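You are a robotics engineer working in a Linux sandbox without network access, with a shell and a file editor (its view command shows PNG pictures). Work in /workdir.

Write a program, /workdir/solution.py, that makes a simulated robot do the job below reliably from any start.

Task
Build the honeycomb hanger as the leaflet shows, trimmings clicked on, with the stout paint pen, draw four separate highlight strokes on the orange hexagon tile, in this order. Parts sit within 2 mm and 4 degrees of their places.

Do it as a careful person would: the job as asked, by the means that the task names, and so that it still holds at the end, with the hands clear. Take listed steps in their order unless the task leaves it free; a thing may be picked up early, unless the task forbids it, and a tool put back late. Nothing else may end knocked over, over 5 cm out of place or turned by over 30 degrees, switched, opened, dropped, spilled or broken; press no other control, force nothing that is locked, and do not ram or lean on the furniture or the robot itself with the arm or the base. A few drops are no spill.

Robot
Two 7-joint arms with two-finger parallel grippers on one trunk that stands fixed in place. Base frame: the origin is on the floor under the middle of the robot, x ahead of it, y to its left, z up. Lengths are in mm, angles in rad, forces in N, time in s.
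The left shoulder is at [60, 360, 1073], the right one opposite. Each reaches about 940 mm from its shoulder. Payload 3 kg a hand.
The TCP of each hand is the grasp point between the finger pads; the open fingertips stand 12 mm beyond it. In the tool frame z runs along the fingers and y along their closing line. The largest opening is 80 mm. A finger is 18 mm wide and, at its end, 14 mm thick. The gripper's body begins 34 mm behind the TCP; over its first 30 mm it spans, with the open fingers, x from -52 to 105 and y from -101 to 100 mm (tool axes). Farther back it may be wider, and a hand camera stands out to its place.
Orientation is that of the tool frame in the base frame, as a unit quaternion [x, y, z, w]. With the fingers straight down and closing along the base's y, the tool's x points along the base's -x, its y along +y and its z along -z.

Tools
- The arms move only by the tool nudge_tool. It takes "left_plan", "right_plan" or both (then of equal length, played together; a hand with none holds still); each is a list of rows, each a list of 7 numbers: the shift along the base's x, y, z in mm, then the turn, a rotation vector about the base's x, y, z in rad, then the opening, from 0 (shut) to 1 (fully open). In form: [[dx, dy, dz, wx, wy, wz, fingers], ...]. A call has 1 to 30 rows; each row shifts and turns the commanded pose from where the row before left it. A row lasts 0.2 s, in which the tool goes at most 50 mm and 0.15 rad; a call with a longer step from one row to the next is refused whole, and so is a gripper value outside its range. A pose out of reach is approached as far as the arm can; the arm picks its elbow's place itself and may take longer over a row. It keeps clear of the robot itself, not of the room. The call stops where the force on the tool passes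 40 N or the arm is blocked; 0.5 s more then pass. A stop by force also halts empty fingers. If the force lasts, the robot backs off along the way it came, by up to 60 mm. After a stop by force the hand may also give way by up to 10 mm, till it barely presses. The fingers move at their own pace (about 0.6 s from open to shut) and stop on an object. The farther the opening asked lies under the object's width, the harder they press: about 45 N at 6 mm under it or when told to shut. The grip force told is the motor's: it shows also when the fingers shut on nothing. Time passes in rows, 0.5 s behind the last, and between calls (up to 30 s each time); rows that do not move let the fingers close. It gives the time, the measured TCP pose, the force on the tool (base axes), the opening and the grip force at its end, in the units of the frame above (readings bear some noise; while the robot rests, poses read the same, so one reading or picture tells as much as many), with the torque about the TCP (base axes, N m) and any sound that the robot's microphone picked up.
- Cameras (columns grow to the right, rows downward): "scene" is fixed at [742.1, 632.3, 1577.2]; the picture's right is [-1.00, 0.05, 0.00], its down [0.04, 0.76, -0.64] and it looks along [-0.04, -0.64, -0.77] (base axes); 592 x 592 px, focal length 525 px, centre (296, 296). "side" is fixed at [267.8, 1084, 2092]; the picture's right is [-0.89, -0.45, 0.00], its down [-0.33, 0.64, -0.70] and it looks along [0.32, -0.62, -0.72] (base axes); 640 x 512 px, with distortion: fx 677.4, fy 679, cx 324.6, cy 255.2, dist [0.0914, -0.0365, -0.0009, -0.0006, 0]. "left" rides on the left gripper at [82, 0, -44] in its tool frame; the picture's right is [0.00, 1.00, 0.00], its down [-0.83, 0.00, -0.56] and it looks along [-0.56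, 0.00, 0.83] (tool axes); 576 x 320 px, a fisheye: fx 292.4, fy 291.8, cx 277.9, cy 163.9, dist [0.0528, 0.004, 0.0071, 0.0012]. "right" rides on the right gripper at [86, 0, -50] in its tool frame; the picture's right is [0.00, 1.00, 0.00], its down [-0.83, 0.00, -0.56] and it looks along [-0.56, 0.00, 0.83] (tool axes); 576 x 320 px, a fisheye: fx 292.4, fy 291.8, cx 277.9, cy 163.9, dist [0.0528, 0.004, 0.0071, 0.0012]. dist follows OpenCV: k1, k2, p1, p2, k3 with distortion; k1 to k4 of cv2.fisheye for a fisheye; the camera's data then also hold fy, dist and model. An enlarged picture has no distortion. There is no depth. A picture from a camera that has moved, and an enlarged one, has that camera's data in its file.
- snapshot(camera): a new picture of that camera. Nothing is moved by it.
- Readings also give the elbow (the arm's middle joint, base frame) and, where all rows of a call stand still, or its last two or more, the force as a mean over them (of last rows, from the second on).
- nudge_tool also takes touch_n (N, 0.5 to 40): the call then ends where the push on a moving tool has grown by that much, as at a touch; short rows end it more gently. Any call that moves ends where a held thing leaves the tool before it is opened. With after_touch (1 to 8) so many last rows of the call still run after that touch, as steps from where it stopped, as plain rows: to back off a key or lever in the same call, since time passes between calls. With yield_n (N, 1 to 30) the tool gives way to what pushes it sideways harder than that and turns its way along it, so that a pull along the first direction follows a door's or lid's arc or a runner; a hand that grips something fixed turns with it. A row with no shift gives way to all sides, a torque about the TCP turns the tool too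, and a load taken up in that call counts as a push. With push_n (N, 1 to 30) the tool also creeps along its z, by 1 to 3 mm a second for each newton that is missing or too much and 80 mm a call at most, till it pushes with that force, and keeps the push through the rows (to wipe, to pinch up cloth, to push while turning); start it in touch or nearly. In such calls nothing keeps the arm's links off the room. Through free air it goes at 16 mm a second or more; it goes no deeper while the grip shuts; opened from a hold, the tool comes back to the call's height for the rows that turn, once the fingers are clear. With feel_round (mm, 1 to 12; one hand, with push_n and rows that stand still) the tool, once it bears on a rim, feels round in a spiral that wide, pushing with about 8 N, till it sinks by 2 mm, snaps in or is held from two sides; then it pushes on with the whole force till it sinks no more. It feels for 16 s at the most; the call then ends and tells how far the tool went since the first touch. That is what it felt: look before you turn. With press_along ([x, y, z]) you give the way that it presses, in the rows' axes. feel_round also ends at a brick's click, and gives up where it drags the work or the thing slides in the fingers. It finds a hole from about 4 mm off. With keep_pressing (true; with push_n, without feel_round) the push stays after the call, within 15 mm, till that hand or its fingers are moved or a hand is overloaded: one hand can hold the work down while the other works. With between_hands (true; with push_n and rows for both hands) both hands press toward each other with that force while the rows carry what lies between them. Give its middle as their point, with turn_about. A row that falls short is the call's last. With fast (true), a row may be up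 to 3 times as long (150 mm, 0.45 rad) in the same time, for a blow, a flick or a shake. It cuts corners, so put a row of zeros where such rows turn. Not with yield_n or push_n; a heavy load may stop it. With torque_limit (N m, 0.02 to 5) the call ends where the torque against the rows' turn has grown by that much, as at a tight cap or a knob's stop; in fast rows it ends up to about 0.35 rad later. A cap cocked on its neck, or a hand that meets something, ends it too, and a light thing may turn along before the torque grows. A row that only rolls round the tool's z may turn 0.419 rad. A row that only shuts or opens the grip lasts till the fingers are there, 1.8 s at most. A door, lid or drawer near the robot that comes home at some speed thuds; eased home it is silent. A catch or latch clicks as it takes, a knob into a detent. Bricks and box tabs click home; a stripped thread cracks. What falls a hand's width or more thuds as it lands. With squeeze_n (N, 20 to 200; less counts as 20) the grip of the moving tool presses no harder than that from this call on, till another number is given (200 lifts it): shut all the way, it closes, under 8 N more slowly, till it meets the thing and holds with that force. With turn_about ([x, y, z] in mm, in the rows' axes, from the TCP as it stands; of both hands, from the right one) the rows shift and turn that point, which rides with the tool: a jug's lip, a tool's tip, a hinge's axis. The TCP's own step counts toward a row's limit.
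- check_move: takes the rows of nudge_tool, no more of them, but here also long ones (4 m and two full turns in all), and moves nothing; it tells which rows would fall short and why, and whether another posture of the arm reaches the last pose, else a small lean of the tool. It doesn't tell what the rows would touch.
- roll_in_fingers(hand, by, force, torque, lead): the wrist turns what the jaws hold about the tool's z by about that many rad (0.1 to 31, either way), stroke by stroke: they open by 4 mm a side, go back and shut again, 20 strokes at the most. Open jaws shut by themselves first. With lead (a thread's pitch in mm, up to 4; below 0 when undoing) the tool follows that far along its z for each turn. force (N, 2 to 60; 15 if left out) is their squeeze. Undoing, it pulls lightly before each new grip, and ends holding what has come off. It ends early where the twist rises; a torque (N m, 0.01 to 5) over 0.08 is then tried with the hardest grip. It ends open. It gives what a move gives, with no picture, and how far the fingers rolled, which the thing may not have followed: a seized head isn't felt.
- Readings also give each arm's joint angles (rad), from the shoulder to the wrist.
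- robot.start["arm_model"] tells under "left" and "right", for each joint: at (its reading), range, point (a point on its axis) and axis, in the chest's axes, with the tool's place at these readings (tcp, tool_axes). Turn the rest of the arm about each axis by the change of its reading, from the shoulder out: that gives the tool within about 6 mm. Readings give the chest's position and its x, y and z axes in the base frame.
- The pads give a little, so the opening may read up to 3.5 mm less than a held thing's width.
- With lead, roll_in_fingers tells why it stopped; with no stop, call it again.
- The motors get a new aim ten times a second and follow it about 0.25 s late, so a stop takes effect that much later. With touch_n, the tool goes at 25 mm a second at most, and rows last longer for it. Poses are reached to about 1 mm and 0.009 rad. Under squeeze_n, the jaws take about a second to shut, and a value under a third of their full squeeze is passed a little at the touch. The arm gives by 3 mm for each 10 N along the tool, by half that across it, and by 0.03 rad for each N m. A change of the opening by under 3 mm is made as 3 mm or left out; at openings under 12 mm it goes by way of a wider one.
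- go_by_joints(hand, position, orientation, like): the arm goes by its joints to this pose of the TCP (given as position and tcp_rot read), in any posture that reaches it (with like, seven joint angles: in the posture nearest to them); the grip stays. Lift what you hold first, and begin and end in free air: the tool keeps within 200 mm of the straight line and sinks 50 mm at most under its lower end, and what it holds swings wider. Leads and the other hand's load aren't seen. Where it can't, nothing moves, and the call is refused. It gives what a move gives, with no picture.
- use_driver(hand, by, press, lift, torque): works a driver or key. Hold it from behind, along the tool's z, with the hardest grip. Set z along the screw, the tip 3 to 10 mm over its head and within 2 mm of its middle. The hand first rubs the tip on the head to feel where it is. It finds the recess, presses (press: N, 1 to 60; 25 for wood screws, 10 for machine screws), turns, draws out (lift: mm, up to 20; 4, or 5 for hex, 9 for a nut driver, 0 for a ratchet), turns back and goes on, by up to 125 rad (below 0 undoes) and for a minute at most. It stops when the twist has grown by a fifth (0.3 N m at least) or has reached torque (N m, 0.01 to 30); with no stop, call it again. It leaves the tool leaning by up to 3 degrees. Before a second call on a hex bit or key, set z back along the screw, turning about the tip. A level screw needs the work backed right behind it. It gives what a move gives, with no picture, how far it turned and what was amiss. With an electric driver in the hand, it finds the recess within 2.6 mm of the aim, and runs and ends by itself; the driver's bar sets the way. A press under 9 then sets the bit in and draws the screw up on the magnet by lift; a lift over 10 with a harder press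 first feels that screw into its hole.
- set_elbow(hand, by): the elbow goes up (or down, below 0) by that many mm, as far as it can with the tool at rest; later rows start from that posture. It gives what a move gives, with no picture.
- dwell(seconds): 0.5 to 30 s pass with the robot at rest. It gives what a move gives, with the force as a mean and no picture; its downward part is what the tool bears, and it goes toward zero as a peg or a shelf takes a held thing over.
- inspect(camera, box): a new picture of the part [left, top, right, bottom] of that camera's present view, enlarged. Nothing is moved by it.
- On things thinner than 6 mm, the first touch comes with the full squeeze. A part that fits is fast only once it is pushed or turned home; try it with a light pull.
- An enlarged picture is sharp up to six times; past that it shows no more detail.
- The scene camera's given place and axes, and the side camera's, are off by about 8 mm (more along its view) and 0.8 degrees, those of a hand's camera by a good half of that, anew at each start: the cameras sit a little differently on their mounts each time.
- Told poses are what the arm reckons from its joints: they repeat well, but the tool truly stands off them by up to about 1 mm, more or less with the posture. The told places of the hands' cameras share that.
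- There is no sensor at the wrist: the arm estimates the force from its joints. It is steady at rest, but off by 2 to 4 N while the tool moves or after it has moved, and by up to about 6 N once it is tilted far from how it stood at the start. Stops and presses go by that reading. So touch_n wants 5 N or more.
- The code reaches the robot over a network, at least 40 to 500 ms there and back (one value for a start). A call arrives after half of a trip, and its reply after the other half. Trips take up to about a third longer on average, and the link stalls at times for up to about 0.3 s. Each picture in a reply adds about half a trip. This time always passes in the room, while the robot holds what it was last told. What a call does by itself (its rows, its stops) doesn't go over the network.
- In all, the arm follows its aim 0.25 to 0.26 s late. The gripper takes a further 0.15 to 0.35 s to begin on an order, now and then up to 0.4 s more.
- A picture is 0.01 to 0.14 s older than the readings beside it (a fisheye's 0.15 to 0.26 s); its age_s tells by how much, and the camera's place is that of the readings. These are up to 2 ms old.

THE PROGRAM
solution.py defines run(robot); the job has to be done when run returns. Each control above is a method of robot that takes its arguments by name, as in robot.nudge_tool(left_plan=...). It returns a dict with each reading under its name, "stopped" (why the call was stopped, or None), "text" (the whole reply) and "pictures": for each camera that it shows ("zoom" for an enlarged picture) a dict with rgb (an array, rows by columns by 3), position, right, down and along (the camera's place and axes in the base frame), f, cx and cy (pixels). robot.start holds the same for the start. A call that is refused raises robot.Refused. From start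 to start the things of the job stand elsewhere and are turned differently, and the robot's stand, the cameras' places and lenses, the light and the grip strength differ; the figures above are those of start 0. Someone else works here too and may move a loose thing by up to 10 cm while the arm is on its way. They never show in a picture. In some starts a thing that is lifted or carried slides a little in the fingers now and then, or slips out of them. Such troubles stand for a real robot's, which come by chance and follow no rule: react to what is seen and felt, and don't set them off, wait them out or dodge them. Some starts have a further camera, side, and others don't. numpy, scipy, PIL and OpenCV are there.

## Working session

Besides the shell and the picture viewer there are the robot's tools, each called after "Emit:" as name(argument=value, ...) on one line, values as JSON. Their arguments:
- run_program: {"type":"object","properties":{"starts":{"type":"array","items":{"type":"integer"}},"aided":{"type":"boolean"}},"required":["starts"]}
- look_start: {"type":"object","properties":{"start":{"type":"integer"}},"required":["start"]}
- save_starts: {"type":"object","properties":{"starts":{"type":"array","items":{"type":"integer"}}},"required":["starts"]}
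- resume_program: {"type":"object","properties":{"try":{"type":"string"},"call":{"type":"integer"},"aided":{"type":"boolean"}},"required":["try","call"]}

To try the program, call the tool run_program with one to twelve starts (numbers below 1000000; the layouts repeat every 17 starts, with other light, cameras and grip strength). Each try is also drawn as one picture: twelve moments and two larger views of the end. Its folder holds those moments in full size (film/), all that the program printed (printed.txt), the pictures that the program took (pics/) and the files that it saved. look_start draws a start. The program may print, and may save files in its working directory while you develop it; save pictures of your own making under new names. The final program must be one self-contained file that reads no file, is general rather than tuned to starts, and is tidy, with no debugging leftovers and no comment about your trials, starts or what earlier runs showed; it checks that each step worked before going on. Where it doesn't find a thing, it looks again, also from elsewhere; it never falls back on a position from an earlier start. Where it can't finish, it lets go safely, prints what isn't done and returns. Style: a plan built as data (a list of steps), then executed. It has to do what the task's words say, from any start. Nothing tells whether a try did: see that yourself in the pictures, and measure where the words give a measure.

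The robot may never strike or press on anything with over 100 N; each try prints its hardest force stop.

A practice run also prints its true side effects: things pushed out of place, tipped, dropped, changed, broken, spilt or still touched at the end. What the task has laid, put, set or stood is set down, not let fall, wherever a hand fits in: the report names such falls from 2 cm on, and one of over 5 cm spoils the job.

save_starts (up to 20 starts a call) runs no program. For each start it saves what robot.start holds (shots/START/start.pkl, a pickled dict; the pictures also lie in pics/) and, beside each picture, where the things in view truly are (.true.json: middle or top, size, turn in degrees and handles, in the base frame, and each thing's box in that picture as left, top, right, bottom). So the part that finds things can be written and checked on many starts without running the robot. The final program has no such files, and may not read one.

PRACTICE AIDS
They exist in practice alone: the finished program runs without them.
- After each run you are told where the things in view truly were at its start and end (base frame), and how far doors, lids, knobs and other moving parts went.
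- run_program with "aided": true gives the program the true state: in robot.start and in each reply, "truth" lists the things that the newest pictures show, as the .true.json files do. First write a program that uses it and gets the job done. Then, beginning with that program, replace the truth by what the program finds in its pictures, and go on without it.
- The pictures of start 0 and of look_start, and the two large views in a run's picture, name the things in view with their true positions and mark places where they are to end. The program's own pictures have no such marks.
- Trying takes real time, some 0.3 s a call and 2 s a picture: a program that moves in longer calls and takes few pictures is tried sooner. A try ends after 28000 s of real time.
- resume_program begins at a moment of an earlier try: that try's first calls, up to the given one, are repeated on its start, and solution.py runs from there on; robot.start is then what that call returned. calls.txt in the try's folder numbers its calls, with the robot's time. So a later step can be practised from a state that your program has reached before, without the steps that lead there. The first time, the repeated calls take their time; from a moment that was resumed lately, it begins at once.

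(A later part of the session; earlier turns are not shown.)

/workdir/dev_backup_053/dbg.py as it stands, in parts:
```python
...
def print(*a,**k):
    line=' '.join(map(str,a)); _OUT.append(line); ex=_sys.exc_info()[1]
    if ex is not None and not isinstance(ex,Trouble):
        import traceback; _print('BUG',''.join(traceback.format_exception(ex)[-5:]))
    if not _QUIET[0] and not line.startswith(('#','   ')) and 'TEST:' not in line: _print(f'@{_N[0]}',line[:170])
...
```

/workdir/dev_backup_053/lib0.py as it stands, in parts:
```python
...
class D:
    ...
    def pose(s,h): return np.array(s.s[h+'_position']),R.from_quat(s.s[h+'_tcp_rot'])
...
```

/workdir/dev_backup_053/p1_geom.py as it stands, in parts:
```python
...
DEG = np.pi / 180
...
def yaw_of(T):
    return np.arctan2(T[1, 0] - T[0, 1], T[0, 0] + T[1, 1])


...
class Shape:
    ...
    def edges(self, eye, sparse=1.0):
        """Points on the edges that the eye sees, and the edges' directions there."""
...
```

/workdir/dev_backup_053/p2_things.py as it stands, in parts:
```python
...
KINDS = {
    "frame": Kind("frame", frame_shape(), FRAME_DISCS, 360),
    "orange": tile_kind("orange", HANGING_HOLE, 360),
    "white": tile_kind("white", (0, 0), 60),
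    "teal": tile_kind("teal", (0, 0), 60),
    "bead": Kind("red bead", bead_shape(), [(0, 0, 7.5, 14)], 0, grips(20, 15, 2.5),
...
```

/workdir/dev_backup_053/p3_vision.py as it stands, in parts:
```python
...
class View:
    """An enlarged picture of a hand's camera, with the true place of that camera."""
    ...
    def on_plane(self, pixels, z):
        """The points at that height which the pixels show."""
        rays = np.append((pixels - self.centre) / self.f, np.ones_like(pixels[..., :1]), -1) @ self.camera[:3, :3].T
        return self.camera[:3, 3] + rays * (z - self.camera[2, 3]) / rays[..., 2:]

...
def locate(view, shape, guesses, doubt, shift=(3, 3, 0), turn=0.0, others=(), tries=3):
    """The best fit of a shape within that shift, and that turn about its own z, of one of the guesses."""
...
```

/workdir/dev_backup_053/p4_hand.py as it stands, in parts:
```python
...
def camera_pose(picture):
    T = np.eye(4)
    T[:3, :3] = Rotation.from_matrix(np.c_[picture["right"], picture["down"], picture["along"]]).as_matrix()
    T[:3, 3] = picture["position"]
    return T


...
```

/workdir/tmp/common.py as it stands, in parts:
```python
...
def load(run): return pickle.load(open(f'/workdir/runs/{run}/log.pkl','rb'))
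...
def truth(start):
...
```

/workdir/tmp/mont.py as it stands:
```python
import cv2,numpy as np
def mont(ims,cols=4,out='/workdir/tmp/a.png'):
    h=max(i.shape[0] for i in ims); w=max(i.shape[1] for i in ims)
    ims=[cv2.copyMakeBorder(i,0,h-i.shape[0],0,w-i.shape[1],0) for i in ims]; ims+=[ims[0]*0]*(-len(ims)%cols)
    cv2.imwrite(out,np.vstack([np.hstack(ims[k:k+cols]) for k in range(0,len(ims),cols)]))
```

```bash
cd /workdir; cat dev/p5_bench.py
```

```text
# --------------------------------------------------------------------------- the table and what is on it

ROOM = 2.5                                  # the least distance that a finger or a load keeps from a thing
COSY, EASY, FARTHEST = 0.78, 0.88, 0.965    # the strain allowed where there is a choice, for fine work, and at all
HOPELESS = 3000                             # the cost from which a move is not worth making


class Bench:
    """What is known of the table: its height and outline, the leaflet, and the poses of the things."""

    def __init__(self, height):
        self.height = height
        self.outline = self.sides = self.leaflet = None
        self.at, self.mounted = {}, set()
        self.shunned = []       # the stances in which a hand has failed
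        self.tabulated = None   # the things' discs, kept till one of them moves

    def lay_out(self, charts):
        """Takes the table's outline and the leaflet's lower edge from the charts."""
        bare = np.vstack([chart.points[::3, ::3][chart.bare[::3, ::3]] for chart in charts])[:, :2]
        rows = np.unique(bare[:, 0] // 20, return_inverse=True)[1]
        self.sides = [np.median(end(bare[:, 1], rows, np.arange(rows.max() + 1)))
                      for end in (ndimage.minimum, ndimage.maximum)]
        self.outline = ConvexHull(bare[(bare[:, 1] > self.sides[0]) & (bare[:, 1] < self.sides[1])]).equations
        paper = np.vstack([chart.points[chart.paper] for chart in charts])
        if len(paper) < 500:
            raise Trouble("the leaflet is not in view")
        y, column = np.unique(paper[:, 1] // 6 * 6 + 3, return_inverse=True)
        x = ndimage.minimum(paper[:, 0], column, np.arange(len(y)))
        lines = [(slope, offset) for slope in np.arange(-0.6, 0.61, 0.02) for offset in (x - slope * y)[::3]]
        slope, offset = max(lines, key=lambda line: np.sum(abs(x - line[0] * y - line[1]) < 5))
        foot = y[abs(x - slope * y - offset) < 9]
        middle = (foot.min() + foot.max()) / 2
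        self.leaflet = (pose(offset + slope * middle, middle, self.height, -np.arctan(slope)),
                        np.ptp(foot) / 2 * np.hypot(1, slope))

    def askew(self, name, T=None):
        """Whether a thing lies tipped or on top of others, as after a fall."""
        T = self.at[name] if T is None else T
        if name == "pen":
            return lean_of(T) > 10 * DEG
        return name not in self.mounted and (lean_of(T) > 5 * DEG or name in SEATS and T[2, 3] > self.height + 4)

    def group(self, name):
        """The thing and all that moves with it."""
        riders = {"frame": self.mounted, "stand": {"pen"}}.get(name, set())
        return {name} | {rider for rider in riders if rider in self.at and not self.askew(rider)}

    def put(self, name, T):
        if name == "frame":
            self.at.update({part: T @ SEATS[part] for part in self.mounted})
        if name == "stand" and name in self.at and "pen" in self.group(name):
            self.at["pen"] = T @ inv(self.at["stand"]) @ self.at["pen"]
        self.at[name], self.tabulated = T, None

    def fasten(self, name):
        self.mounted = self.mounted | {name}
        self.put(name, self.seat(name))

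    def unfasten(self, name):
        self.mounted = self.mounted - {name}

    def forget(self, *names):
        self.at, self.tabulated = {name: T for name, T in self.at.items() if name not in names}, None

    def supposing(self, name, T):
        """The bench as it would be with a thing at that pose."""
        other = copy.copy(self)
        other.at = dict(self.at)
        other.put(name, T)
        return other

    def seat(self, name):
        return self.at["frame"] @ SEATS[name]

    def footprint(self, name):
        """A thing with its riders as (x, y, lowest z, radius)."""
        return np.vstack([KINDS[n].discs(self.at[n])[:, :4] for n in self.group(name)])

    def covered(self):
        """The discs (x, y, radius) of the table on which things stand."""
        return np.vstack([self.footprint(name) for name in self.at] + [np.zeros((0, 4))])[:, [0, 1, 3]]

    def on_table(self, balls):
        return np.all(balls[:, :2] @ self.outline[:, :2].T + self.outline[:, 2] + balls[:, 3:] < 0)

    def distances(self, balls, skip=()):
        """How far the balls keep from each thing that reaches up to them, from the leaflet and the room."""
        if self.tabulated is None:
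            self.tabulated = {name: KINDS[name].discs(T) for name, T in self.at.items()}
        found = {}
        for name, discs in self.tabulated.items():
            low = balls[balls[:, 2] < discs[:, 4].max() + 1]
            if name not in skip and len(low):
                apart = cdist(low[:, :2], discs[:, :2]) - low[:, 3:] - discs[:, 3]
                found[name] = np.where(low[:, 2:3] < discs[:, 4] + 1, apart, np.inf).min()
        foot, half_width = self.leaflet
        behind, along, above = apply(inv(foot), balls[:, :3]).T
        found["leaflet"] = np.min(np.maximum(LEAFLET_LEAN * above - behind, abs(along) - half_width) - balls[:, 3]) - 8
        inside = np.minimum(balls[:, 1] - self.sides[0], self.sides[1] - balls[:, 1]) - balls[:, 3] + 35
        found["room"] = np.min(inside[above < 280], initial=np.inf)
        if balls[:, 2].min() < self.height - 3:
            found["table"] = 0.0
        return found

    def in_the_way(self, balls, skip=(), room=ROOM):
        return {name for name, distance in self.distances(balls, skip).items() if distance < room}

    def neared(self, name, balls):
        """What a thing would come too close to on a way, given as its footprints from the first one on."""
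        before = self.distances(balls[:len(self.footprint(name))], self.group(name))
        return {other for other, distance in self.distances(balls, self.group(name)).items()
                if distance < min(ROOM, before.get(other, np.inf) - 1)}


class Hold(NamedTuple):
    """A grip that a hand can take, with what it costs, what is in its way, and how much room it has."""

    cost: float
    hand: Hand
    grip: Grip
    stance: np.ndarray
    blockers: set
    room: float


class Move(NamedTuple):
    """A thing is to be taken like this and shifted to the goal, lifted by that much."""

    name: str
    hold: Hold
    goal: np.ndarray
    lift: float


class Push(NamedTuple):
    """A thing is to be pushed by the shut fingertips as they go from one stance to the other."""

    name: str
    hand: Hand
    start: np.ndarray
    end: np.ndarray


class Planner:
    """Chooses hands, grips, places and ways for the things as they stand on a bench."""

    TILTS = {"frame": (0, 12, 20), "stand": (0, 15, 30, 42), "pen": (0, 15, 30, 42),
             "part": (0, 12, 20, -12, -22, -30, -37, -44)}

    def __init__(self, hands, bench):
        self.hands, self.bench = hands, bench

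    def supposing(self, name, T):
        return Planner(self.hands, self.bench.supposing(name, T))

    def holds(self, name, choice, T=None, strain=FARTHEST):
        """The grips of that choice that a hand reaches, the best first."""
        T, holds = self.bench.at[name] if T is None else T, []
        own = self.bench.group(name) - (set(PEGS) if name == "frame" else set())
        for hand, grip in itertools.product(self.hands, choice):
            stance = hand.wound(grip.stance(T))
            if hand.strain(stance) < strain:
                apart = self.bench.distances(hand.balls(stance, grip.gap()), own)
                room = min(apart.values())
                failures = sum(norm((stance - failed) * [1, 1, 0, 40, 40]) < 12 for failed in self.bench.shunned)
                cost = (300 * max(0, hand.strain(stance) - 0.7) + 8 * abs(hand.wrist_turn(stance))
                        + 3 * max(0, 15 - room) + 90 * abs(grip.tilt - grip.pitch(T))
                        + (80 + 8 * grip.tips) * grip.rough + 150 * failures)
                holds.append(Hold(cost, hand, grip, stance, {n for n in apart if apart[n] < ROOM}, room))
        return sorted(holds, key=lambda hold: hold.cost)

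    def handles(self, name):
        """The holds by which a thing can be shifted."""
        kind, T, tilts = KINDS[name], self.bench.at[name], self.TILTS.get(name, self.TILTS["part"])
        choice = frame_handles(self.bench.mounted) if name == "frame" else kind.handles
        if name == "stand" and "pen" not in self.bench.group(name):
            choice = kind.pinches
        if self.bench.askew(name):
            rises = [(grip, abs(grip.across(T)[2])) for grip in kind.pinches]
            choice = [grip for grip, rise in rises
                      if rise < 0.3 and grip.tips + rise * grip.width / 2 < kind.height - 3.5]
            if lean_of(T) > 150 * DEG:      # a thing on its back rolls over most easily about its longest line
                choice = [grip for grip in choice if grip.width > 0.95 * max(other.width for other in choice)]
            tilts = self.TILTS["part"]
        choice = [grip._replace(tilt=tilt * DEG) for grip in choice for tilt in tilts]
        return self.holds(name, [grip for grip in choice if grip.rough or abs(grip.tilt - grip.pitch(T)) < 100 * DEG])

    def placings(self, name):
        """The free holds on a part just over its seat."""
        holds = self.holds(name, KINDS[name].grips, self.bench.seat(name) @ pose(z=2), EASY)
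        return [hold for hold in holds if not hold.blockers]

    def mounting(self, name, strain=0.94):
        """The best pair of holds to take a part and put it on its seat in one go, or None."""
        period, placings = KINDS[name].period, self.placings(name) if lean_of(self.bench.at[name]) < 5 * DEG else []
        pairs = [(pick, place) for pick in self.holds(name, KINDS[name].grips, strain=strain) if not pick.blockers
                 for place in placings if place.hand is pick.hand
                 and (not period or abs(wrap(pick.grip.heading - place.grip.heading, period)) < 0.01)]
        return min(pairs, key=lambda p: p[0].cost + p[1].cost + 12 * abs(p[0].stance[3] - p[1].stance[3]), default=None)

    def sweep(self, hand, stances, gap, load=None, strain=FARTHEST):
        """The balls of the hand and those of its load (name, pose in the hand) along a way; None if out of reach."""
        way = [stances[0], *between(stances, 14, 0.14)]
        if max(hand.strain(stance) for stance in way) > strain + 0.01:
            return None
        carried = [np.zeros((0, 4))]
        if load:
            name, held = load
            carried = [self.bench.supposing(name, tool_pose(stance) @ held).footprint(name) for stance in way]
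        return np.vstack([hand.balls(stance, gap) for stance in way]), np.vstack(carried)

    def route(self, hand, start, goal, heights, gap, load=None):
        """Stances from start to goal: up to one of the heights, across, if need be by a detour, and down.

        A load stays over the table and goes round other things rather than over them.
        """
        start, goal = hand.wound(start), hand.wound(goal)
        vias = [(start[:2] + goal[:2]) / 2, *box(range(480, 840, 30), hand.sign * np.arange(-180, 520, 35), [0])[:, :2]]
        radius, things = KINDS[load[0]].radius if load else 0, self.bench.covered()

        def toll(a, b):
            over = (cdist(np.linspace(a, b, 25), things[:, :2]) - things[:, 2]).min(1) < radius + 8 if load else 0
            return norm(b - a) * (1 + 6 * np.mean(over))

        vias = [via for via in vias if not load or self.bench.on_table(np.r_[via, 0, radius + 25][None])]
        vias.sort(key=lambda via: toll(start[:2], via) + toll(via, goal[:2]))
        for height, via in itertools.product(heights, vias[:40:1 if load else 2] + vias[40:200:8]):
            up, over = (at_height(s, max(height, s[2])) for s in (start, goal))
            share = (norm(via - up[:2]) + 1) / (norm(via - up[:2]) + norm(via - over[:2]) + 2)
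            way = [up, hand.wound(np.r_[via, (up + share * (over - up))[2:]]), over]
            swept = self.sweep(hand, way, gap, load, max(FARTHEST, hand.strain(start), hand.strain(goal)))
            if swept and not self.bench.in_the_way(np.vstack(swept)):
                return way + [goal]
        raise Trouble("no free way for the hand")

    def shifting(self, name, hold, goal, lift):
        """What is in the way of a straight shift of a thing, and the balls that it sweeps."""
        ends = [hold.stance, hold.hand.wound(hold.grip.landing(self.bench.at[name], goal))]
        stances = [at_height(end, max(ends[0][2], ends[1][2]) + lift) for end in ends]
        held = inv(tool_pose(hold.stance)) @ self.bench.at[name]
        swept = self.sweep(hold.hand, stances, hold.grip.gap(), (name, held))
        if not swept:
            return {"reach"}, None
        hand = np.vstack([swept[0], *(hold.hand.balls(end, hold.grip.gap()) for end in ends)])
        load = swept[1] + [0, 0, 0, 4]
        blockers = self.bench.in_the_way(hand, self.bench.group(name)) | self.bench.neared(name, load)
        return blockers, np.vstack([hand, load])

    def goals(self, name, xs, ys, turns, per_turn, tipped=False):
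        """Poses on a grid, at rest or tipped as the thing is, each with how far it would have to go."""
        T, kind = self.bench.at[name], KINDS[name]
        here = kind.middle(T)[:2]
        attitude = pose(yaw=yaw_of(T)) @ (PEN_LYING if name == "pen" else np.eye(4))
        if tipped:
            attitude = pose(*-here, -kind.lowest(T)) @ T
        goals = [(norm(here - (x, y)) + per_turn * abs(turn), pose(x, y, self.bench.height, turn) @ attitude)
                 for x, y, turn in box(xs, ys, np.array(turns) * DEG)]
        return sorted(goals, key=lambda goal: goal[0])

    def places(self, name, tipped=False):
        """The poses to which a thing may be shifted, the nearest first."""
        T = self.bench.at[name]
        if name == "stand":
            # Dragged by its pen, the stand turns till a corner leads; along its diagonals it keeps its turn.
            goals = [T @ pose(*far * unit((corner + aside) * DEG))
                     for far in range(40, 300, 20) for aside in (0, -12, 12) for corner in range(45, 360, 90)]
        else:
            grid = range(560, 860, 25), range(-500, 501, 25), (0, -45, 45, -90, 90)
            least = 0 if self.bench.askew(name) and not tipped else 15
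            goals = [goal for far, goal in self.goals(name, *grid, 50, tipped) if far >= least]
        return [goal for goal in goals if any(norm(goal[:2, 3] - hand.shoulder[:2]) < 780 for hand in self.hands)]

    def shift_to(self, name, goals, suits=lambda goal: True):
        """A move that takes a thing to the first of these goals that is free and suits, or None."""
        T, askew = self.bench.at[name], self.bench.askew(name)
        holds = [hold for hold in self.handles(name) if not hold.blockers]
        margin = [0, 0, 0, -20 if name == "frame" else 15]
        for goal in goals if holds else ():
            there = self.bench.supposing(name, goal)
            footprint = there.footprint(name)
            if there.in_the_way(footprint, there.group(name), 18) or not there.on_table(footprint + margin):
                continue
            able = [hold for hold in holds[:60] if hold.hand.strain(hold.grip.landing(T, goal)) < FARTHEST
                    and (not askew or hold.grip.rights(T, goal))][:8]
            if able and suits(goal):
                for lift, hold in itertools.product((32, 48) if askew else (0, 30), able):
                    barred = lift and not askew and (hold.grip.rough or name in ("stand", "frame"))
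                    if not (barred or self.shifting(name, hold, goal, lift)[0]):
                        return Move(name, hold, goal, lift)
        return None

    def handy(self, name):
        """Whether a hand can take a thing firmly and with ease."""
        if self.bench.askew(name):
            return name == "pen" and self.standing_up(COSY) is not None
        return any(not hold.blockers for hold in self.holds(name, KINDS[name].grips, strain=COSY))

    def shift_aside(self, name, balls=None, frame=None, ready=True):
        """A move that takes a thing clear of the balls, to where it is handy or even ready for mounting."""
        final = self if frame is None else self.supposing("frame", frame)

        def suits(goal):
            there = final.supposing(name, goal)
            if balls is not None and there.bench.in_the_way(balls, room=15) & there.bench.group(name):
                return False
            if ready and name in SEATS:
                pair = there.mounting(name, COSY)
                return pair is not None and pair[0].room > 2 * ROOM
            return there.handy(name)

        return self.shift_to(name, self.places(name), suits)

    def shift_tipped(self, name):
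        """A move that takes a tipped part, as it lies, to where a hand can stand it up."""

        def suits(goal):
            upright = pose(*KINDS[name].middle(goal)[:2], self.bench.height, yaw_of(goal))
            return any(not hold.blockers and hold.grip.rights(goal, upright)
                       and max(map(hold.hand.strain, (hold.stance, hold.grip.landing(goal, upright)))) < EASY
                       for hold in self.supposing(name, goal).handles(name))

        return self.shift_to(name, self.places(name, tipped=True), suits)

    def way_for(self, name):
        """The next move towards getting a part mounted that can't be mounted from where it lies."""
        move = self.shift_aside(name) or (None if self.handy(name) else self.shift_aside(name, ready=False))
        if move is None and name in SEATS and self.bench.askew(name):
            move = self.shift_tipped(name)
        loose = set(self.bench.at) - self.bench.group("frame") - {name}
        blocked = [(hold.cost + 200 * len(movers) + 200 * ("stand" in movers), hold, movers)
                   for hold in self.handles(name) if hold.blockers and hold.blockers <= loose
                   for movers in [sorted({"stand" if n == "pen" else n for n in hold.blockers})]]
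        for _, hold, movers in sorted(blocked, key=lambda entry: entry[0])[:4]:
            if move is None:
                inward = np.r_[70 * unit(hold.hand.bearing(hold.stance)), 0, 0, 0]
                balls = np.vstack([hold.hand.balls(hold.stance - k * inward, hold.grip.gap()) for k in range(3)])
                move = self.shift_aside(movers[0], balls) or self.shift_aside(movers[0], balls, ready=False)
        return move or self.frame_away(name) or self.pushing(name)

    def frame_away(self, name):
        """A move that draws the frame back from a thing which lies too close to it for the fingers, or None."""

        def hindered(F):
            holds = self.supposing("frame", F).handles(name)
            return sum(not hold.blockers.isdisjoint(self.bench.group("frame")) for hold in holds)

        def frees(F):
            return hindered(F) < before / 2

        T, steps = self.bench.at["frame"], np.arange(-90, 91, 15)
        before = hindered(T)
        if not before or KINDS[name].lowest(self.bench.at[name]) > self.bench.height + 4:
            return None
        goals = [F for _, F in self.goals("frame", T[0, 3] + steps, T[1, 3] + steps, (0, -15, 15, -30, 30), 150)]
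        return (self.shift_to("frame", goals, lambda F: self.supposing("frame", F).workable() and frees(F))
                or self.shift_to("frame", goals, frees))

    def pushing(self, name):
        """The shortest push that gives the hands more ways to take a thing, or None."""

        def pushed(far, side):
            return pose(*far * unit(side)) @ self.bench.at[name]

        def ways(T):
            return sum(not hold.blockers for hold in self.supposing(name, T).handles(name))

        before = ways(self.bench.at[name])
        for far in (15, 30, 45, 60, 75, 90, 120, 150):
            choice = []
            for side in np.arange(0, 360, 15) * DEG:
                lane = np.vstack([self.bench.supposing(name, pushed(gone, side)).footprint(name)
                                  for gone in range(0, far + 1, 5)]) + [0, 0, 4, -2]
                if self.bench.on_table(lane) and not self.bench.neared(name, lane):
                    choice.append((ways(pushed(far, side)), side))
            for after, side in sorted(choice, reverse=True):
                push = after > before + 2 and self.push_along(name, side, far)
                if push:
                    return push
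        return None

    def push_along(self, name, side, far):
        """A push on the middle of a thing towards that side, as low as the fingertips get; or None."""
        T, kind, way = self.bench.at[name], KINDS[name], unit(side)
        middle, discs = kind.middle(T)[:2], kind.discs(T)
        met = discs[abs((discs[:, :2] - middle) @ unit(side + 90 * DEG)) < discs[:, 3] + FINGER_WIDTH / 2]
        behind = middle + way * (np.min((met[:, :2] - middle) @ way - met[:, 3]) - 18)
        if any(norm(behind - failed[:2]) < 6 for failed in self.bench.shunned):
            return None
        heights = np.arange(max(met[:, 2].min(), self.bench.height) + 3, met[:, 4].max() - 3, 1.5)
        for z, tilt, heading, hand in itertools.product(heights, (0, 20, -30, -44), (0, 180, 90, 270), self.hands):
            start = hand.wound(Grip(heading * DEG, 0, 0, tilt=tilt * DEG).stance(pose(*behind, z, side)))
            end = hand.wound(start + np.r_[(far + 7) * way, 0, 0, 0])
            swept = self.sweep(hand, [start, end], 0)
            if swept and not (self.bench.in_the_way(swept[0], {name}) or self.bench.in_the_way(hand.balls(start, 0))):
                return Push(name, hand, start, end)
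        return None

    def stowing(self, hand, tilt, strain=FARTHEST):
        """The best hold on the pen in its stand for a hand that is tilted against it by that much, or None."""
        choice = [grip._replace(tilt=tilt) for grip in KINDS["pen"].grips]
        holds = [hold for hold in self.holds("pen", choice, self.bench.at["stand"] @ pose(z=PEN_FOOT), strain)
                 if hold.hand is hand and not hold.blockers]
        return min(holds, key=lambda hold: hold.cost - 70 * tilt * np.cos(hold.stance[3] - hand.bearing(hold.stance)),
                   default=None)

    def standing_up(self, strain=EASY):
        """The best hold on the fallen pen with which it can be stood in its stand, or None."""
        for hold in self.handles("pen"):
            tilt = hold.grip.tilt - hold.grip.pitch(self.bench.at["pen"])
            fits = hold.grip.tips == PEN_TIPS and -71 * DEG < tilt < 56 * DEG and hold.hand.strain(hold.stance) < strain
            if fits and not hold.blockers and self.stowing(hold.hand, tilt):
                return hold
        return None

    def drawing(self):
        """The best pair of holds to take the pen and to draw with it on the orange tile, or None."""
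        stowed = self.supposing("pen", self.bench.at["stand"] @ pose(z=PEN_FOOT)) if self.bench.askew("pen") else self
        picks = {(hold.hand, hold.grip.tilt): hold for hold in stowed.handles("pen")[::-1] if not hold.blockers}
        choice = [Grip(side * 90 * DEG, 2 * PEN_RADIUS, PEN_TIPS, tilt=tilt * DEG)
                  for side in (1, -1) for tilt in self.TILTS["pen"]]
        pairs = [(picks[hold.hand, hold.grip.tilt], hold)
                 for hold in self.holds("pen", choice, self.bench.seat("orange") @ pose(0, -8, TILE_HEIGHT), 0.92)
                 if (hold.hand, hold.grip.tilt) in picks and not hold.blockers]
        return min(pairs, key=lambda pair: pair[0].cost + pair[1].cost, default=None)

    def workable(self):
        """Whether all the work that is left can be done with the frame where it is."""
        left = set(SEATS) - self.bench.mounted
        return all(self.placings(name) for name in left) and self.drawing() is not None

    def frame_move(self):
        """The next move towards a frame that the hands can work on; None if they can."""
        bench, loose = self.bench, set(SEATS) - self.bench.mounted

        def handovers(F):
            """About how many shifts the loose parts would need with the frame at that pose."""
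            count = 0
            for name in loose:
                places = np.array([(F @ SEATS[name])[:2, 3], bench.at[name][:2, 3]])
                away = [norm(places - hand.shoulder[:2]) for hand in self.hands]
                count += min((1 * (part > 785) + 1 * (part > 880) for seat, part in away if seat < 768), default=99)
            return count

        turns = (0, -12, 12, -25, 25, -50, 50, -75, 75)
        goals = self.goals("frame", range(620, 800, 15), range(-160, 161, 20), turns, 200)
        goals = sorted(((cost + 40 + 120 * handovers(F), F) for cost, F in goals), key=lambda goal: goal[0])
        least = 120 * handovers(bench.at["frame"]) if self.workable() else HOPELESS
        best, obstacles, lane = None, [], None
        holds = [hold for hold in self.handles("frame") if hold.blockers <= loose]
        for cost, F in goals:
            if cost >= least:
                break
            there = self.supposing("frame", F)
            footprint = there.bench.footprint("frame")
            crowding = there.bench.in_the_way(footprint, bench.group("frame"), 14)
            if cost + 170 * len(crowding) >= least or not crowding <= loose or not bench.on_table(footprint):
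                continue
            there.bench.forget(*crowding)
            for hold in holds[:10] if there.workable() else ():
                blockers, swept = self.shifting("frame", hold, F, 0)
                total = cost + 0.3 * hold.cost + 170 * len(blockers | crowding)
                if blockers <= loose and total < least:
                    least, best = total, Move("frame", hold, F, 0)
                    obstacles, lane = sorted(blockers | crowding), np.vstack([swept, footprint])
        if least >= HOPELESS:
            raise Trouble("there is no place for the frame that the hands reach")
        if not obstacles:
            return best
        moves = (self.shift_aside(name, lane, best.goal, ready) for ready in (True, False) for name in obstacles)
        move = next((move for move in moves if move), None)
        if move is None:
            raise Trouble("the frame's way can't be cleared")
        return move
```

```bash
cd /workdir; cat tmp/common.py; cat tmp/zooms.py; ls runs/053_start2017 runs/053_start2017/pics | head -40; cat runs/053_start2017/pics/014_zoom.json 2>/dev/null | head -50; sed -n 10,20p runs/053_start2017/calls.txt
```

```text
import pickle,sys,cv2,numpy as np,glob,os
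sys.path.insert(0,'/workdir/tmp'); sys.path.insert(0,'/workdir')
from mont import mont
src=''.join(open(f).read() for f in sorted(glob.glob('/workdir/dev/p[0-9]*_*.py')))
exec(compile(src,'src','exec'),globals())
def mkview(e,corr=None):
    v=View(dict(rgb=e['rgb'],f=e['f'],cx=e['centre'][0]+.5,cy=e['centre'][1]+.5),e['told'],e['correction'] if corr is None else corr,[(finger_shape(e['gap']),e['tool'])])
    v.tool=e['tool']; v.mount=e['mount']; v.hand=e['hand']; v.tag=e['tag']; v.gap=e['gap']
    return v
def load(run): return pickle.load(open(f'/workdir/runs/{run}/log.pkl','rb'))
LAY=pickle.load(open('/workdir/tmp/layouts.pkl','rb'))
NAMES={'honeycomb frame':'frame','teal hexagon tile':'teal','orange hexagon tile':'orange','white hexagon tile':'white','red bead':'bead','small sunflower':'sunflower','gingham bow':'bow','resin bee':'bee','stout paint pen':'pen','pen stand':'stand'}
def truth(start):
    out={}
    for n,t in LAY[start%17].items():
        T=pose(t['centre'][0],t['centre'][1],t['foot_top_z'][0],t['yaw']*DEG); k=NAMES[n]
        if k=='frame': T=T@pose(0,-19.3)
        if k=='bow': T=T@pose(0,11.7)
        out[k]=T
    if 'stand' not in out: out['stand']=out['pen'].copy(); out['stand'][2,3]=740
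    return out
SURV=[(s,f'008_start{s}') for s in range(17,23)]+[(s,f'009_start{s}') for s in range(23,34)]
def fingercal(e):
    v=mkview(e,np.eye(4)); v.hiders=[]
    sh=Shape(lines=apply(inv(e['mount']),pad_edges(e['gap'])),step=.5); T=v.told
    for shift,turn in ((14,.001),(3,.005)):
        g=locate(v,sh,T,np.r_[3*[8],3*[turn]],(shift,)*3); T=g.pose
    return inv(g.pose)@v.told,g.quality
import cv2,sys,numpy as np,glob
d=glob.glob('/workdir/runs/'+sys.argv[1]+'*')[0]; ims=[]
for k in sys.argv[2].split(','):
    im=cv2.imread(f'{d}/pics/{int(k):03d}_zoom.png'); im=cv2.resize(im,(400,400),interpolation=cv2.INTER_AREA); cv2.putText(im,k,(4,18),0,.6,(255,0,0),2); ims.append(im)
n=int(sys.argv[3]) if len(sys.argv)>3 else 4
ims+=[0*ims[0]]*(-len(ims)%n)
cv2.imwrite('/workdir/tmp/a.png',np.vstack([np.hstack(ims[i:i+n]) for i in range(0,len(ims),n)]))
runs/053_start2017:
calls.txt
film
film.png
pics
printed.txt
solution.py

runs/053_start2017/pics:
000_left.json
000_left.png
000_right.json
000_right.png
000_scene.json
000_scene.png
000_side.json
000_side.png
005_zoom.json
005_zoom.png
006_zoom.json
006_zoom.png
007_zoom.json
007_zoom.png
008_zoom.json
008_zoom.png
009_zoom.json
009_zoom.png
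010_zoom.json
010_zoom.png
011_zoom.json
011_zoom.png
013_zoom.json
013_zoom.png
014_zoom.json
014_zoom.png
017_zoom.json
017_zoom.png
021_zoom.json
021_zoom.png
022_zoom.json
{"position": [532.7, 150.7, 1140.8], "right": [-0.0003, 1.0, 0.0005], "down": [0.828, 0.0, 0.5607], "along": [0.5607, 0.0006, -0.828], "f": 1513.2, "cx": 1269.5, "cy": 108.0, "age_s": 0.234}10 11.7 s inspect
11 12.7 s inspect
12 14.2 s inspect
13 17.7 s nudge_tool
14 17.7 s inspect
15 21.4 s nudge_tool
16 24.0 s nudge_tool
17 24.1 s inspect
18 24.3 s inspect
19 25.5 s inspect
20 26.6 s inspect
```

```bash
cd /workdir; cat dev/dbg.py; cat dev/build.sh; cat tmp/ed.py
```

```text
import pickle as _pk, sys as _sys, time as _time
np.set_printoptions(precision=2, suppress=True, linewidth=160)
_LOG = []
_NAMES={'honeycomb frame':'frame','teal hexagon tile':'teal','orange hexagon tile':'orange','white hexagon tile':'white','red bead':'bead','small sunflower':'sunflower','gingham bow':'bow','resin bee':'bee','stout paint pen':'pen','pen stand':'stand'}
_TRUTH = {}
_N = [0, 0.0]
def _truth(reply):
    for t in reply.get('truth') or ():
        if t['name'] in _NAMES:
            k=_NAMES[t['name']]; T=pose(t['centre'][0],t['centre'][1],t['foot_top_z'][0],t['yaw']*DEG)
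            if k=='frame': T=T@pose(0,-19.3)
            if k=='bow': T=T@pose(0,11.7)
            _TRUTH[k]=(T,_N[0],t)
def _who(n=2, count=3):
    f=_sys._getframe(n); out=[]
    while f and len(out)<count:
        if f.f_code.co_name not in ('follow','move','play','rest','look','_look','_logged_look','call','_logged_fit','fit','<genexpr>'): out.append(f.f_code.co_name)
        f=f.f_back
    return '<'.join(out)
_DROPS='@DROPS@'.split(); _SEED=int(_DROPS.pop(0)) if _DROPS else 0
_TAPE=[]; _QUIET=[False]; _print=print
_OUT=[]
def print(*a,**k):
    line=' '.join(map(str,a)); _OUT.append(line); ex=_sys.exc_info()[1]
    if ex is not None and not isinstance(ex,Trouble):
        import traceback; _print('BUG',''.join(traceback.format_exception(ex)[-5:]))
    if not _QUIET[0] and not line.startswith(('#','   ')) and 'TEST:' not in line: _print(f'@{_N[0]}',line[:170])
def _pack(rep): return {**rep,'pictures':{c:{**p,'rgb':cv2.imencode('.png',p['rgb'])[1]} for c,p in rep.get('pictures',{}).items()}}
def _unpack(rep): return {**rep,'pictures':{c:{**p,'rgb':cv2.imdecode(p['rgb'],1)} for c,p in rep['pictures'].items()}}
class _Cut(BaseException): pass
class _Spy:
    def __init__(self, robot):
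        self.r=robot; self.start=robot.start; self.Refused=robot.Refused; self.old=[]
        if robot.start['t']>0 and len(open('/workdir/dev/resume.txt').read().split())==2:
            run_,n=open('/workdir/dev/resume.txt').read().split()
            tape=_pk.load(open(f'/workdir/runs/{run_}/tape.pkl','rb')); self.start=_unpack(tape[0][2]); self.old=tape[1:int(n)+1]
            assert abs(self.old[-1][2].get('t',robot.start['t'])-robot.start['t'])<1.5,(self.old[-1][2].get('t'),robot.start['t'])
        _TAPE.append(('start',{},_pack(self.start)))
    def __getattr__(self, name):
        fn=getattr(self.r,name)
        def call(**k):
            drop=False
            if _time.process_time()>900 or _N[0]>1000: _print('DBG: cut off'); raise _Cut
            if name=='nudge_tool' and _DROPS:
                f=_sys._getframe(1); chain=[]; job=None
                while f:
                    chain.append(f.f_code.co_name)
                    if f.f_code.co_name=='carry': job=f.f_locals['self']
                    f=f.f_back
                key=job and job.load.name+('back' if 'return_pen' in chain else '')
                side='left_plan' if 'left_plan' in k else 'right_plan'; rows=k[side]
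                if key in _DROPS and len(rows)>8:
                    _DROPS.remove(key); rng=np.random.default_rng(int(abs(self.start['left_position'][0])*10)+len(_DROPS)+_SEED)
                    n=int(rng.integers(max(4,len(rows)//2-1),len(rows)-3)); rows=[list(r) for r in rows[:n+2]]
                    for r in rows[n-2:]: r[6]=min(1,(max(job.load.gap,15)+14)/80)
                    k={**k,side:rows}; drop=True
            if self.old:
                nm,k0,rep=self.old.pop(0); rep=_unpack(rep); _QUIET[0]=len(self.old)>1
                if nm!=name or repr(k0)[:60]!=repr(k)[:60]: _print('DIVERGED',_N[0]+1,nm,name)
            else: _QUIET[0]=False; rep=fn(**k)
            if drop: rep={**rep,'stopped':'TEST: the held thing left the tool'}
            _TAPE.append((name,k,_pack(rep))); _N[0]+=1; _N[1]=rep.get('t',_N[1]); _truth(rep)
            if name=='go_by_joints': print(f"@JOINTS {k['hand']} {k['position']} ->",rep[k['hand']+'_position'],rep[k['hand']+'_joint angles'],rep['stopped'])
            if name=='nudge_tool':
                side='left' if 'left_plan' in k else 'right'; rows=np.array(k[side+'_plan'])
                T=np.eye(4); T[:3,:3]=Rotation.from_quat(rep[side+'_tcp_rot']).as_matrix(); T[:3,3]=rep[side+'_position']; st=stance_of(T)
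                extra=[l for l in rep['text'].split('\n') if not l.startswith(('left_','right_','t:','chest','truth','left joints','right joints','stopped'))]
                print(f"#{_N[0]} t{_N[1]:.0f} {_who(1)} {side[0]} {len(rows)}r", {a:b for a,b in k.items() if 'plan' not in a} or '', '->', np.round(st[:3],1), np.round(st[3:]/DEG,1), 'gap',rep[side+'_finger_gap'],int(rep[side+'_grip_force']),'F',np.array(rep[side+'_force']), (rep['stopped'] or '').split('hand): ')[-1][:60].replace('the force on the tool changed by as much as was asked; the c','TOUCH'), ' '.join(extra)[:200])
            return rep
        return call
_look = Hand.look
def _logged_look(self, *a, **k):
    v = _look(self, *a, **k)
    _LOG.append(dict(hand=self.side, f=v.f, centre=v.centre, camera=v.camera, gap=self.gap, tool=v.tool, mount=self.mount, correction=self.correction.copy(), tag=_who(1), call=_N[0]))
    return v
Hand.look = _logged_look
_fit = Scout.fit
def _logged_fit(self, hand, name, guess, *a, **k):
    t0=_time.process_time(); g=_fit(self, hand, name, guess, *a, **k); e=_LOG[-1]
    e.update(name=name, guess=guess, args=a[:3], pose=g.pose, quality=g.quality, at=dict(self.bench.at))
    err=''
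    if name in _TRUTH and _TRUTH[name][1]==_N[0]:
        T=_TRUTH[name][0]; e['truth']=T; P=KINDS[name].period; R=pose(yaw=-stance_of(hand.tool)[3])[:3,:3]
        err=f"err(fwd,left,up) {R@(g.pose[:3,3]-T[:3,3])} {wrap(yaw_of(g.pose)-yaw_of(T),P)/DEG if P else 0:.1f}"
    print(f"#{_N[0]} L{len(_LOG)-1} {_who(1)} {hand.side[0]} {name} q{g.quality:.2f} n0", np.round(g.pose[:3,3],1), f"yaw{yaw_of(g.pose)/DEG:.1f} lean{lean_of(g.pose)/DEG:.1f} d{norm(g.pose[:3,3]-guess[:3,3]):.1f}", err, f"{_time.process_time()-t0:.1f}s")
    return g
Scout.fit = _logged_fit
_sf = Scout.sight_fallen
def _logged_sf(self, hand, name, point):
    t0=_time.process_time(); ok=_sf(self, hand, name, point); e=_LOG[-1]; T=self.bench.at.get(name) if ok else None; t=_TRUTH.get(name)
    e.update(name=name, point=point, pose=T, at=dict(self.bench.at), truth=t and t[2])
    print(f"#{_N[0]} L{len(_LOG)-1} FALLEN {_who(2)} {hand.side[0]} {name} at {np.round(point)}", ok and f"mid {np.round(KINDS[name].middle(T),1)} yaw{yaw_of(T)/DEG:.0f} lean{lean_of(T)/DEG:.0f}", 'true', t and t[1]==_N[0] and (t[2]['centre'],t[2]['yaw'],t[2].get('tilt'),t[2]['foot_top_z']), f"{_time.process_time()-t0:.1f}s")
    return ok
Scout.sight_fallen = _logged_sf
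_shift = Job.shift
def _logged_shift(self, m):
    print(f"   MOVE {m.name} {m.hold.hand.side} heading{m.hold.stance[3]/DEG:.0f} {m.hold.grip} lift{m.lift} -> {m.goal[:3,3]}"); _shift(self, m)
Job.shift = _logged_shift
_app = Job.approach
def _approach(self, hand, stance):
    _app(self, hand, stance); print('   approach miss', hand.tool[:3,3]-stance[:3], (stance_of(hand.tool)[3:]-hand.wound(stance)[3:]+np.pi)%(2*np.pi)/DEG-180, 'held', self.load.held[:3,3] if self.load else '')
Job.approach = _approach
def _dropper(fn):
    def wrapped(self, *a):
        load=self.load; hit=[d for d in _DROPS if d.startswith(load.name+'@')]
        if hit and not _QUIET[0]:
            _DROPS.remove(hit[0]); x,y,z=map(float,hit[0].split('@')[1].split(',')); self.line_up() if load.name!='pen' else 0
            goal=load.stance_at(apply(self.bench.at['frame'],[x,y,z]),load.hand.stance)
            self.follow(load.hand,at_height(goal,load.hand.stance[2]),goal,step=10,rest=3); load.hand.grip(max(load.gap,15)+14); load.hand.rest(5)
            self.follow(load.hand,raised(goal,60 if load.name!='pen' else 80),step=10); load.hand.grip(0); load.hand.settle_grip(); raise Trouble('TEST: dropped')
        return fn(self,*a)
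    return wrapped
_take_up=Job.take_up
def _slide_up(self,name,hold):
    _take_up(self,name,hold); hit=[d for d in _DROPS if d.startswith(name+'~')]
    if hit and not _QUIET[0]:
        _DROPS.remove(hit[0]); h=hold.hand; h.grip(30); self.follow(h,raised(h.stance,float(hit[0].split('~')[1])),step=8,rest=3); h.grip(0); h.settle_grip()
        print('TEST: slid'); by=float(hit[0].split('~')[1])
        def once(hand,st,**k):
            del self.follow; self.follow(hand,raised(st,-by),**k)
        self.follow=once
Job.take_up=_slide_up
Job.thread=_dropper(Job.thread); Job.view_tile=_dropper(Job.view_tile)
_push = Job.push
def _logged_push(self, name, hand, start, end):
    print(f"PUSH {name} {hand.side} {start[:3]} h{start[3]/DEG:.0f} t{start[4]/DEG:.0f} by {(end-start)[:2]}"); _push(self, name, hand, start, end)
Job.push = _logged_push
_run = run
def _transplant(spy):
    """Replays an earlier try with its own code, then goes on with this code after a trouble."""
    run_,n,_=open('/workdir/dev/resume.txt').read().split(); n=int(n); d=f'/workdir/runs/{run_}'
    G={'print':lambda *a:None}; exec(compile(open(d+'/solution.py').read().split('import pickle as _pk')[0],'old','exec'),G)
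    tape=_pk.load(open(d+'/tape.pkl','rb'))
    class Stop(BaseException): pass
    class R:
        start=_unpack(tape[0][2]); Refused=KeyError; k=0
        def __getattr__(s,name):
            def fn(**k):
                if s.k>=n: raise Stop
                s.k+=1; assert tape[s.k][0]==name,(s.k,name); return _unpack(tape[s.k][2])
            return fn
    old=G['Job'](R()); lost=set()
    srch=old.search
    def search(names,*a,**k):
        at={m:old.bench.at[m] for m in names if m in old.bench.at}
        try: return srch(names,*a,**k)
        except Stop: old.bench.at.update(at); old.lost|=set(names); raise
    old.search=search; ov=old.overlook; tones={}
    def overlook(h,l):
        c=ov(h,l); tones[h]=Chart(c.view,740).table_tone; return c
    old.overlook=overlook
    try:
        for i,step in enumerate(G['PLAN']): old.attempt(step)
    except Stop: pass
    spy.start=R.start; job=Job(spy); _N[0]=n; _TAPE[:]=tape[:n+1]
    for k,v in vars(old).items():
        if k not in ('robot','hands','bench','planner','search','overlook'): setattr(job,k,v)
    vars(job.bench).update(vars(old.bench)); job.bench.tabulated=None; m=dict(zip(old.hands,job.hands))
    for a,b in m.items(): vars(b).update({k:v for k,v in vars(a).items() if k!='robot'}); b.read(spy.r.start) if b.side+'_position' in spy.r.start else 0; b.aim=b.tool; b.stance=b.wound(stance_of(b.tool))
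    job.placed={k:(m[h],s) for k,(h,s) in job.placed.items()}
    job.table_tones={m[h]:t for h,t in tones.items()}
    if job.load: job.load.__class__=Load; job.load.hand=m[job.load.hand]
    def again(job): job.clear_hands(); job.search(job.lost)
    left=list(itertools.dropwhile(job.attempt,[Step('again',again)]+PLAN[i:])); job.attempt(LEAVE); print('left',[s.text for s in left])
def _scrambled(spy):
    rng=np.random.default_rng(int(abs(spy.start['left_position'][0])*10+abs(spy.start['right_position'][1])*1000)+_SEED)
    job=Job(spy); [job.attempt(s) for s in PLAN[:2]]
    def one(job,name):
        T=job.bench.at[name]; h=job.bench.height
        if name=='stand': goals=[g for g in job.planner.places('stand')]; goals=[goals[k] for k in rng.permutation(len(goals))]
        elif name=='frame': goals=[pose(rng.uniform(700,860),rng.uniform(-170,170),h,yaw_of(T)+rng.uniform(-75,75)*DEG) for _ in range(150)]
        else: goals=[pose(rng.uniform(590,900),rng.uniform(-470,470),h,yaw_of(T)+rng.uniform(-120,120)*DEG) for _ in range(150)]
        move=job.planner.shift_to(name,goals,lambda g: name!='stand' or abs(g[1,3])>180)
        if move: job.shift(move)
    if 'scramble' in _DROPS:
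        for name in [*rng.permutation(list(SEATS))[:3],'frame',*rng.permutation(list(SEATS))[:3],'frame','stand']: job.attempt(Step('scramble',one,(str(name),)))
    job.attempt(LEAVE); new=Job(spy); new.hands[:]=job.hands
    tilts=[int(d[4:]) for d in _DROPS if d.startswith('tilt')]
    if tilts: Planner.TILTS['pen']=(int(rng.choice(tilts)),)
    print('scrambled; pen tilts',Planner.TILTS['pen'])
    left=list(itertools.dropwhile(new.attempt,PLAN)); new.attempt(LEAVE); print('left',[s.text for s in left])
_mount=Job.mount
def _twisted_mount(self,name):
    if 'twist' in _DROPS and name in ('orange','teal','bee') and name not in self.bench.mounted and ('tw'+name) not in _DROPS:
        _DROPS.append('tw'+name)
        for h in self.hands:
            for o in self.hands:
                if o is not h: self.park(o) if not o.twisted() else 0
            h.move(at_height(h.stance,self.bench.height+350),step=20)
            like=np.array([2.7,-1.3,-1.9,1.7,-1.3,1.2,0] if name!='teal' else [0.2,0.3,-0.3,1.9,2.8,-0.5,-2.5])*[h.sign,1,h.sign,1,h.sign,1,1]
            for st in ([620,h.sign*330,self.bench.height+350,0,0],[620,h.sign*330,self.bench.height+350,0,-0.5],[700,h.sign*330,self.bench.height+350,0,-1.0]):
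                st=np.array(st,float)
                try: h.read(self.robot.go_by_joints(hand=h.side,position=st[:3].tolist(),orientation=Rotation.from_matrix(tool_pose(st)[:3,:3]).as_quat().tolist(),like=like.tolist()))
                except self.robot.Refused as e: print('TWIST refused',e.args); continue
                h.aim,h.stance=h.tool,h.wound(stance_of(h.tool)); print('TWIST',h.side,h.joints,h.twisted())
                if h.twisted(): break
    if 'doubt' in _DROPS and name=='sunflower':
        _DROPS.remove('doubt'); self.doubt_tiles(); self.lost.add('frame'); raise Trouble('forced doubt '+str(self.doubted))
    _mount(self,name)
for _k,_s in enumerate(PLAN):
    if _s.action is _mount: PLAN[_k]=_s._replace(action=_twisted_mount)
def run(robot):
    global _run
    if any(d=='scramble' or d.startswith('tilt') for d in _DROPS): _run=_scrambled
    try: (_transplant if robot.start['t']>0 and len(open('/workdir/dev/resume.txt').read().split())==3 else _run)(_Spy(robot))
    except _Cut: pass
    finally:
        open('debug.txt','w').write('\n'.join(_OUT)+'\n')
        _pk.dump(_LOG, open('log.pkl', 'wb')); _pk.dump(_TAPE, open('tape.pkl', 'wb'))
#!/bin/bash
# usage: build.sh [extra files]
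cd /workdir; cat dev/p[0-9]*_*.py "$@" | sed "s/@DROPS@/$(cat dev/drops.txt)/" > solution.py; python3 -c "import time;t=time.time();import solution;print('built',time.time()-t)"
def sub(f,a,b,n=1):
    f='/workdir/dev/'+f; s=open(f).read(); assert s.count(a)>=1,(f,a); assert n!=1 or s.count(a)==1,(f,a,s.count(a)); open(f,'w').write(s.replace(a,b))
def span(f,a,b,new):
    f='/workdir/dev/'+f; s=open(f).read(); i=s.index(a); j=s.index(b,i) if b else len(s); open(f,'w').write(s[:i]+new+s[j:])
```

```bash
cd /workdir; cat > tmp/jv.py <<'E'
from common import *
import json
def jview(run,k):
    d=glob.glob('/workdir/runs/'+run+'*')[0]; j=json.load(open(f'{d}/pics/{k:03d}_zoom.json'))
    j['rgb']=cv2.imread(f'{d}/pics/{k:03d}_zoom.png')[...,::-1].copy()
    return View(j,np.eye(4),camera_pose(j),[])
def draw(v,shape,T,col=(0,255,0),im=None):
    im=v.rgb[...,::-1].copy() if im is None else im
    px,_,_,_=v.edges(shape,T)
    for p in px: cv2.circle(im,tuple(int(c) for c in np.round(p)),1,col,-1)
    return im
E
cat > tmp/b1.py <<'E'
from jv import *
ims=[]
for k in (14,223,226):
    v=jview('053_start2017',k)
    c=v.on_plane(v.size/2.,748); 
    for yaw in (80,260):
        g=pose(c[0],c[1],740,yaw*DEG)
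        f=locate(v,KINDS['bow'].shape,[g],np.array([20,20,1.5,.012,.012,.1]),(22,22,0),0.4)
        print(k,yaw,f.pose[:3,3].round(1),yaw_of(f.pose)/DEG,f.quality,len(v.edges(KINDS['bow'].shape,f.pose)[0]))
        ims.append(draw(v,KINDS['bow'].shape,f.pose))
cv2.imwrite('a.png',np.vstack([np.hstack(ims[0::2]),np.hstack(ims[1::2])]))
E
cd tmp; python3 b1.py; python3 -c "
from common import *
T=truth(2017)['bow']; print(T[:3,3],yaw_of(T)/DEG)"
```

```text
14 80 [ 860.1 -162.6  742.2] 79.57395124633601 0.6984924623115578 597
14 260 [ 861.  -163.6  741.2] -100.73544331222058 0.5584415584415584 616
223 80 [ 847.9 -161.4  743.8] 79.64981981870511 0.8353140916808149 589
223 260 [ 848.  -161.3  743.8] -100.02549315211886 0.6409836065573771 612
226 80 [ 870.9 -158.6  740.6] 72.5899923110266 0.3955056179775281 446
226 260 [ 871.1 -158.3  740.5] -106.40936879853464 0.3811188811188811 572
[ 855.47774929 -157.96831632  740.        ] 80.0
```

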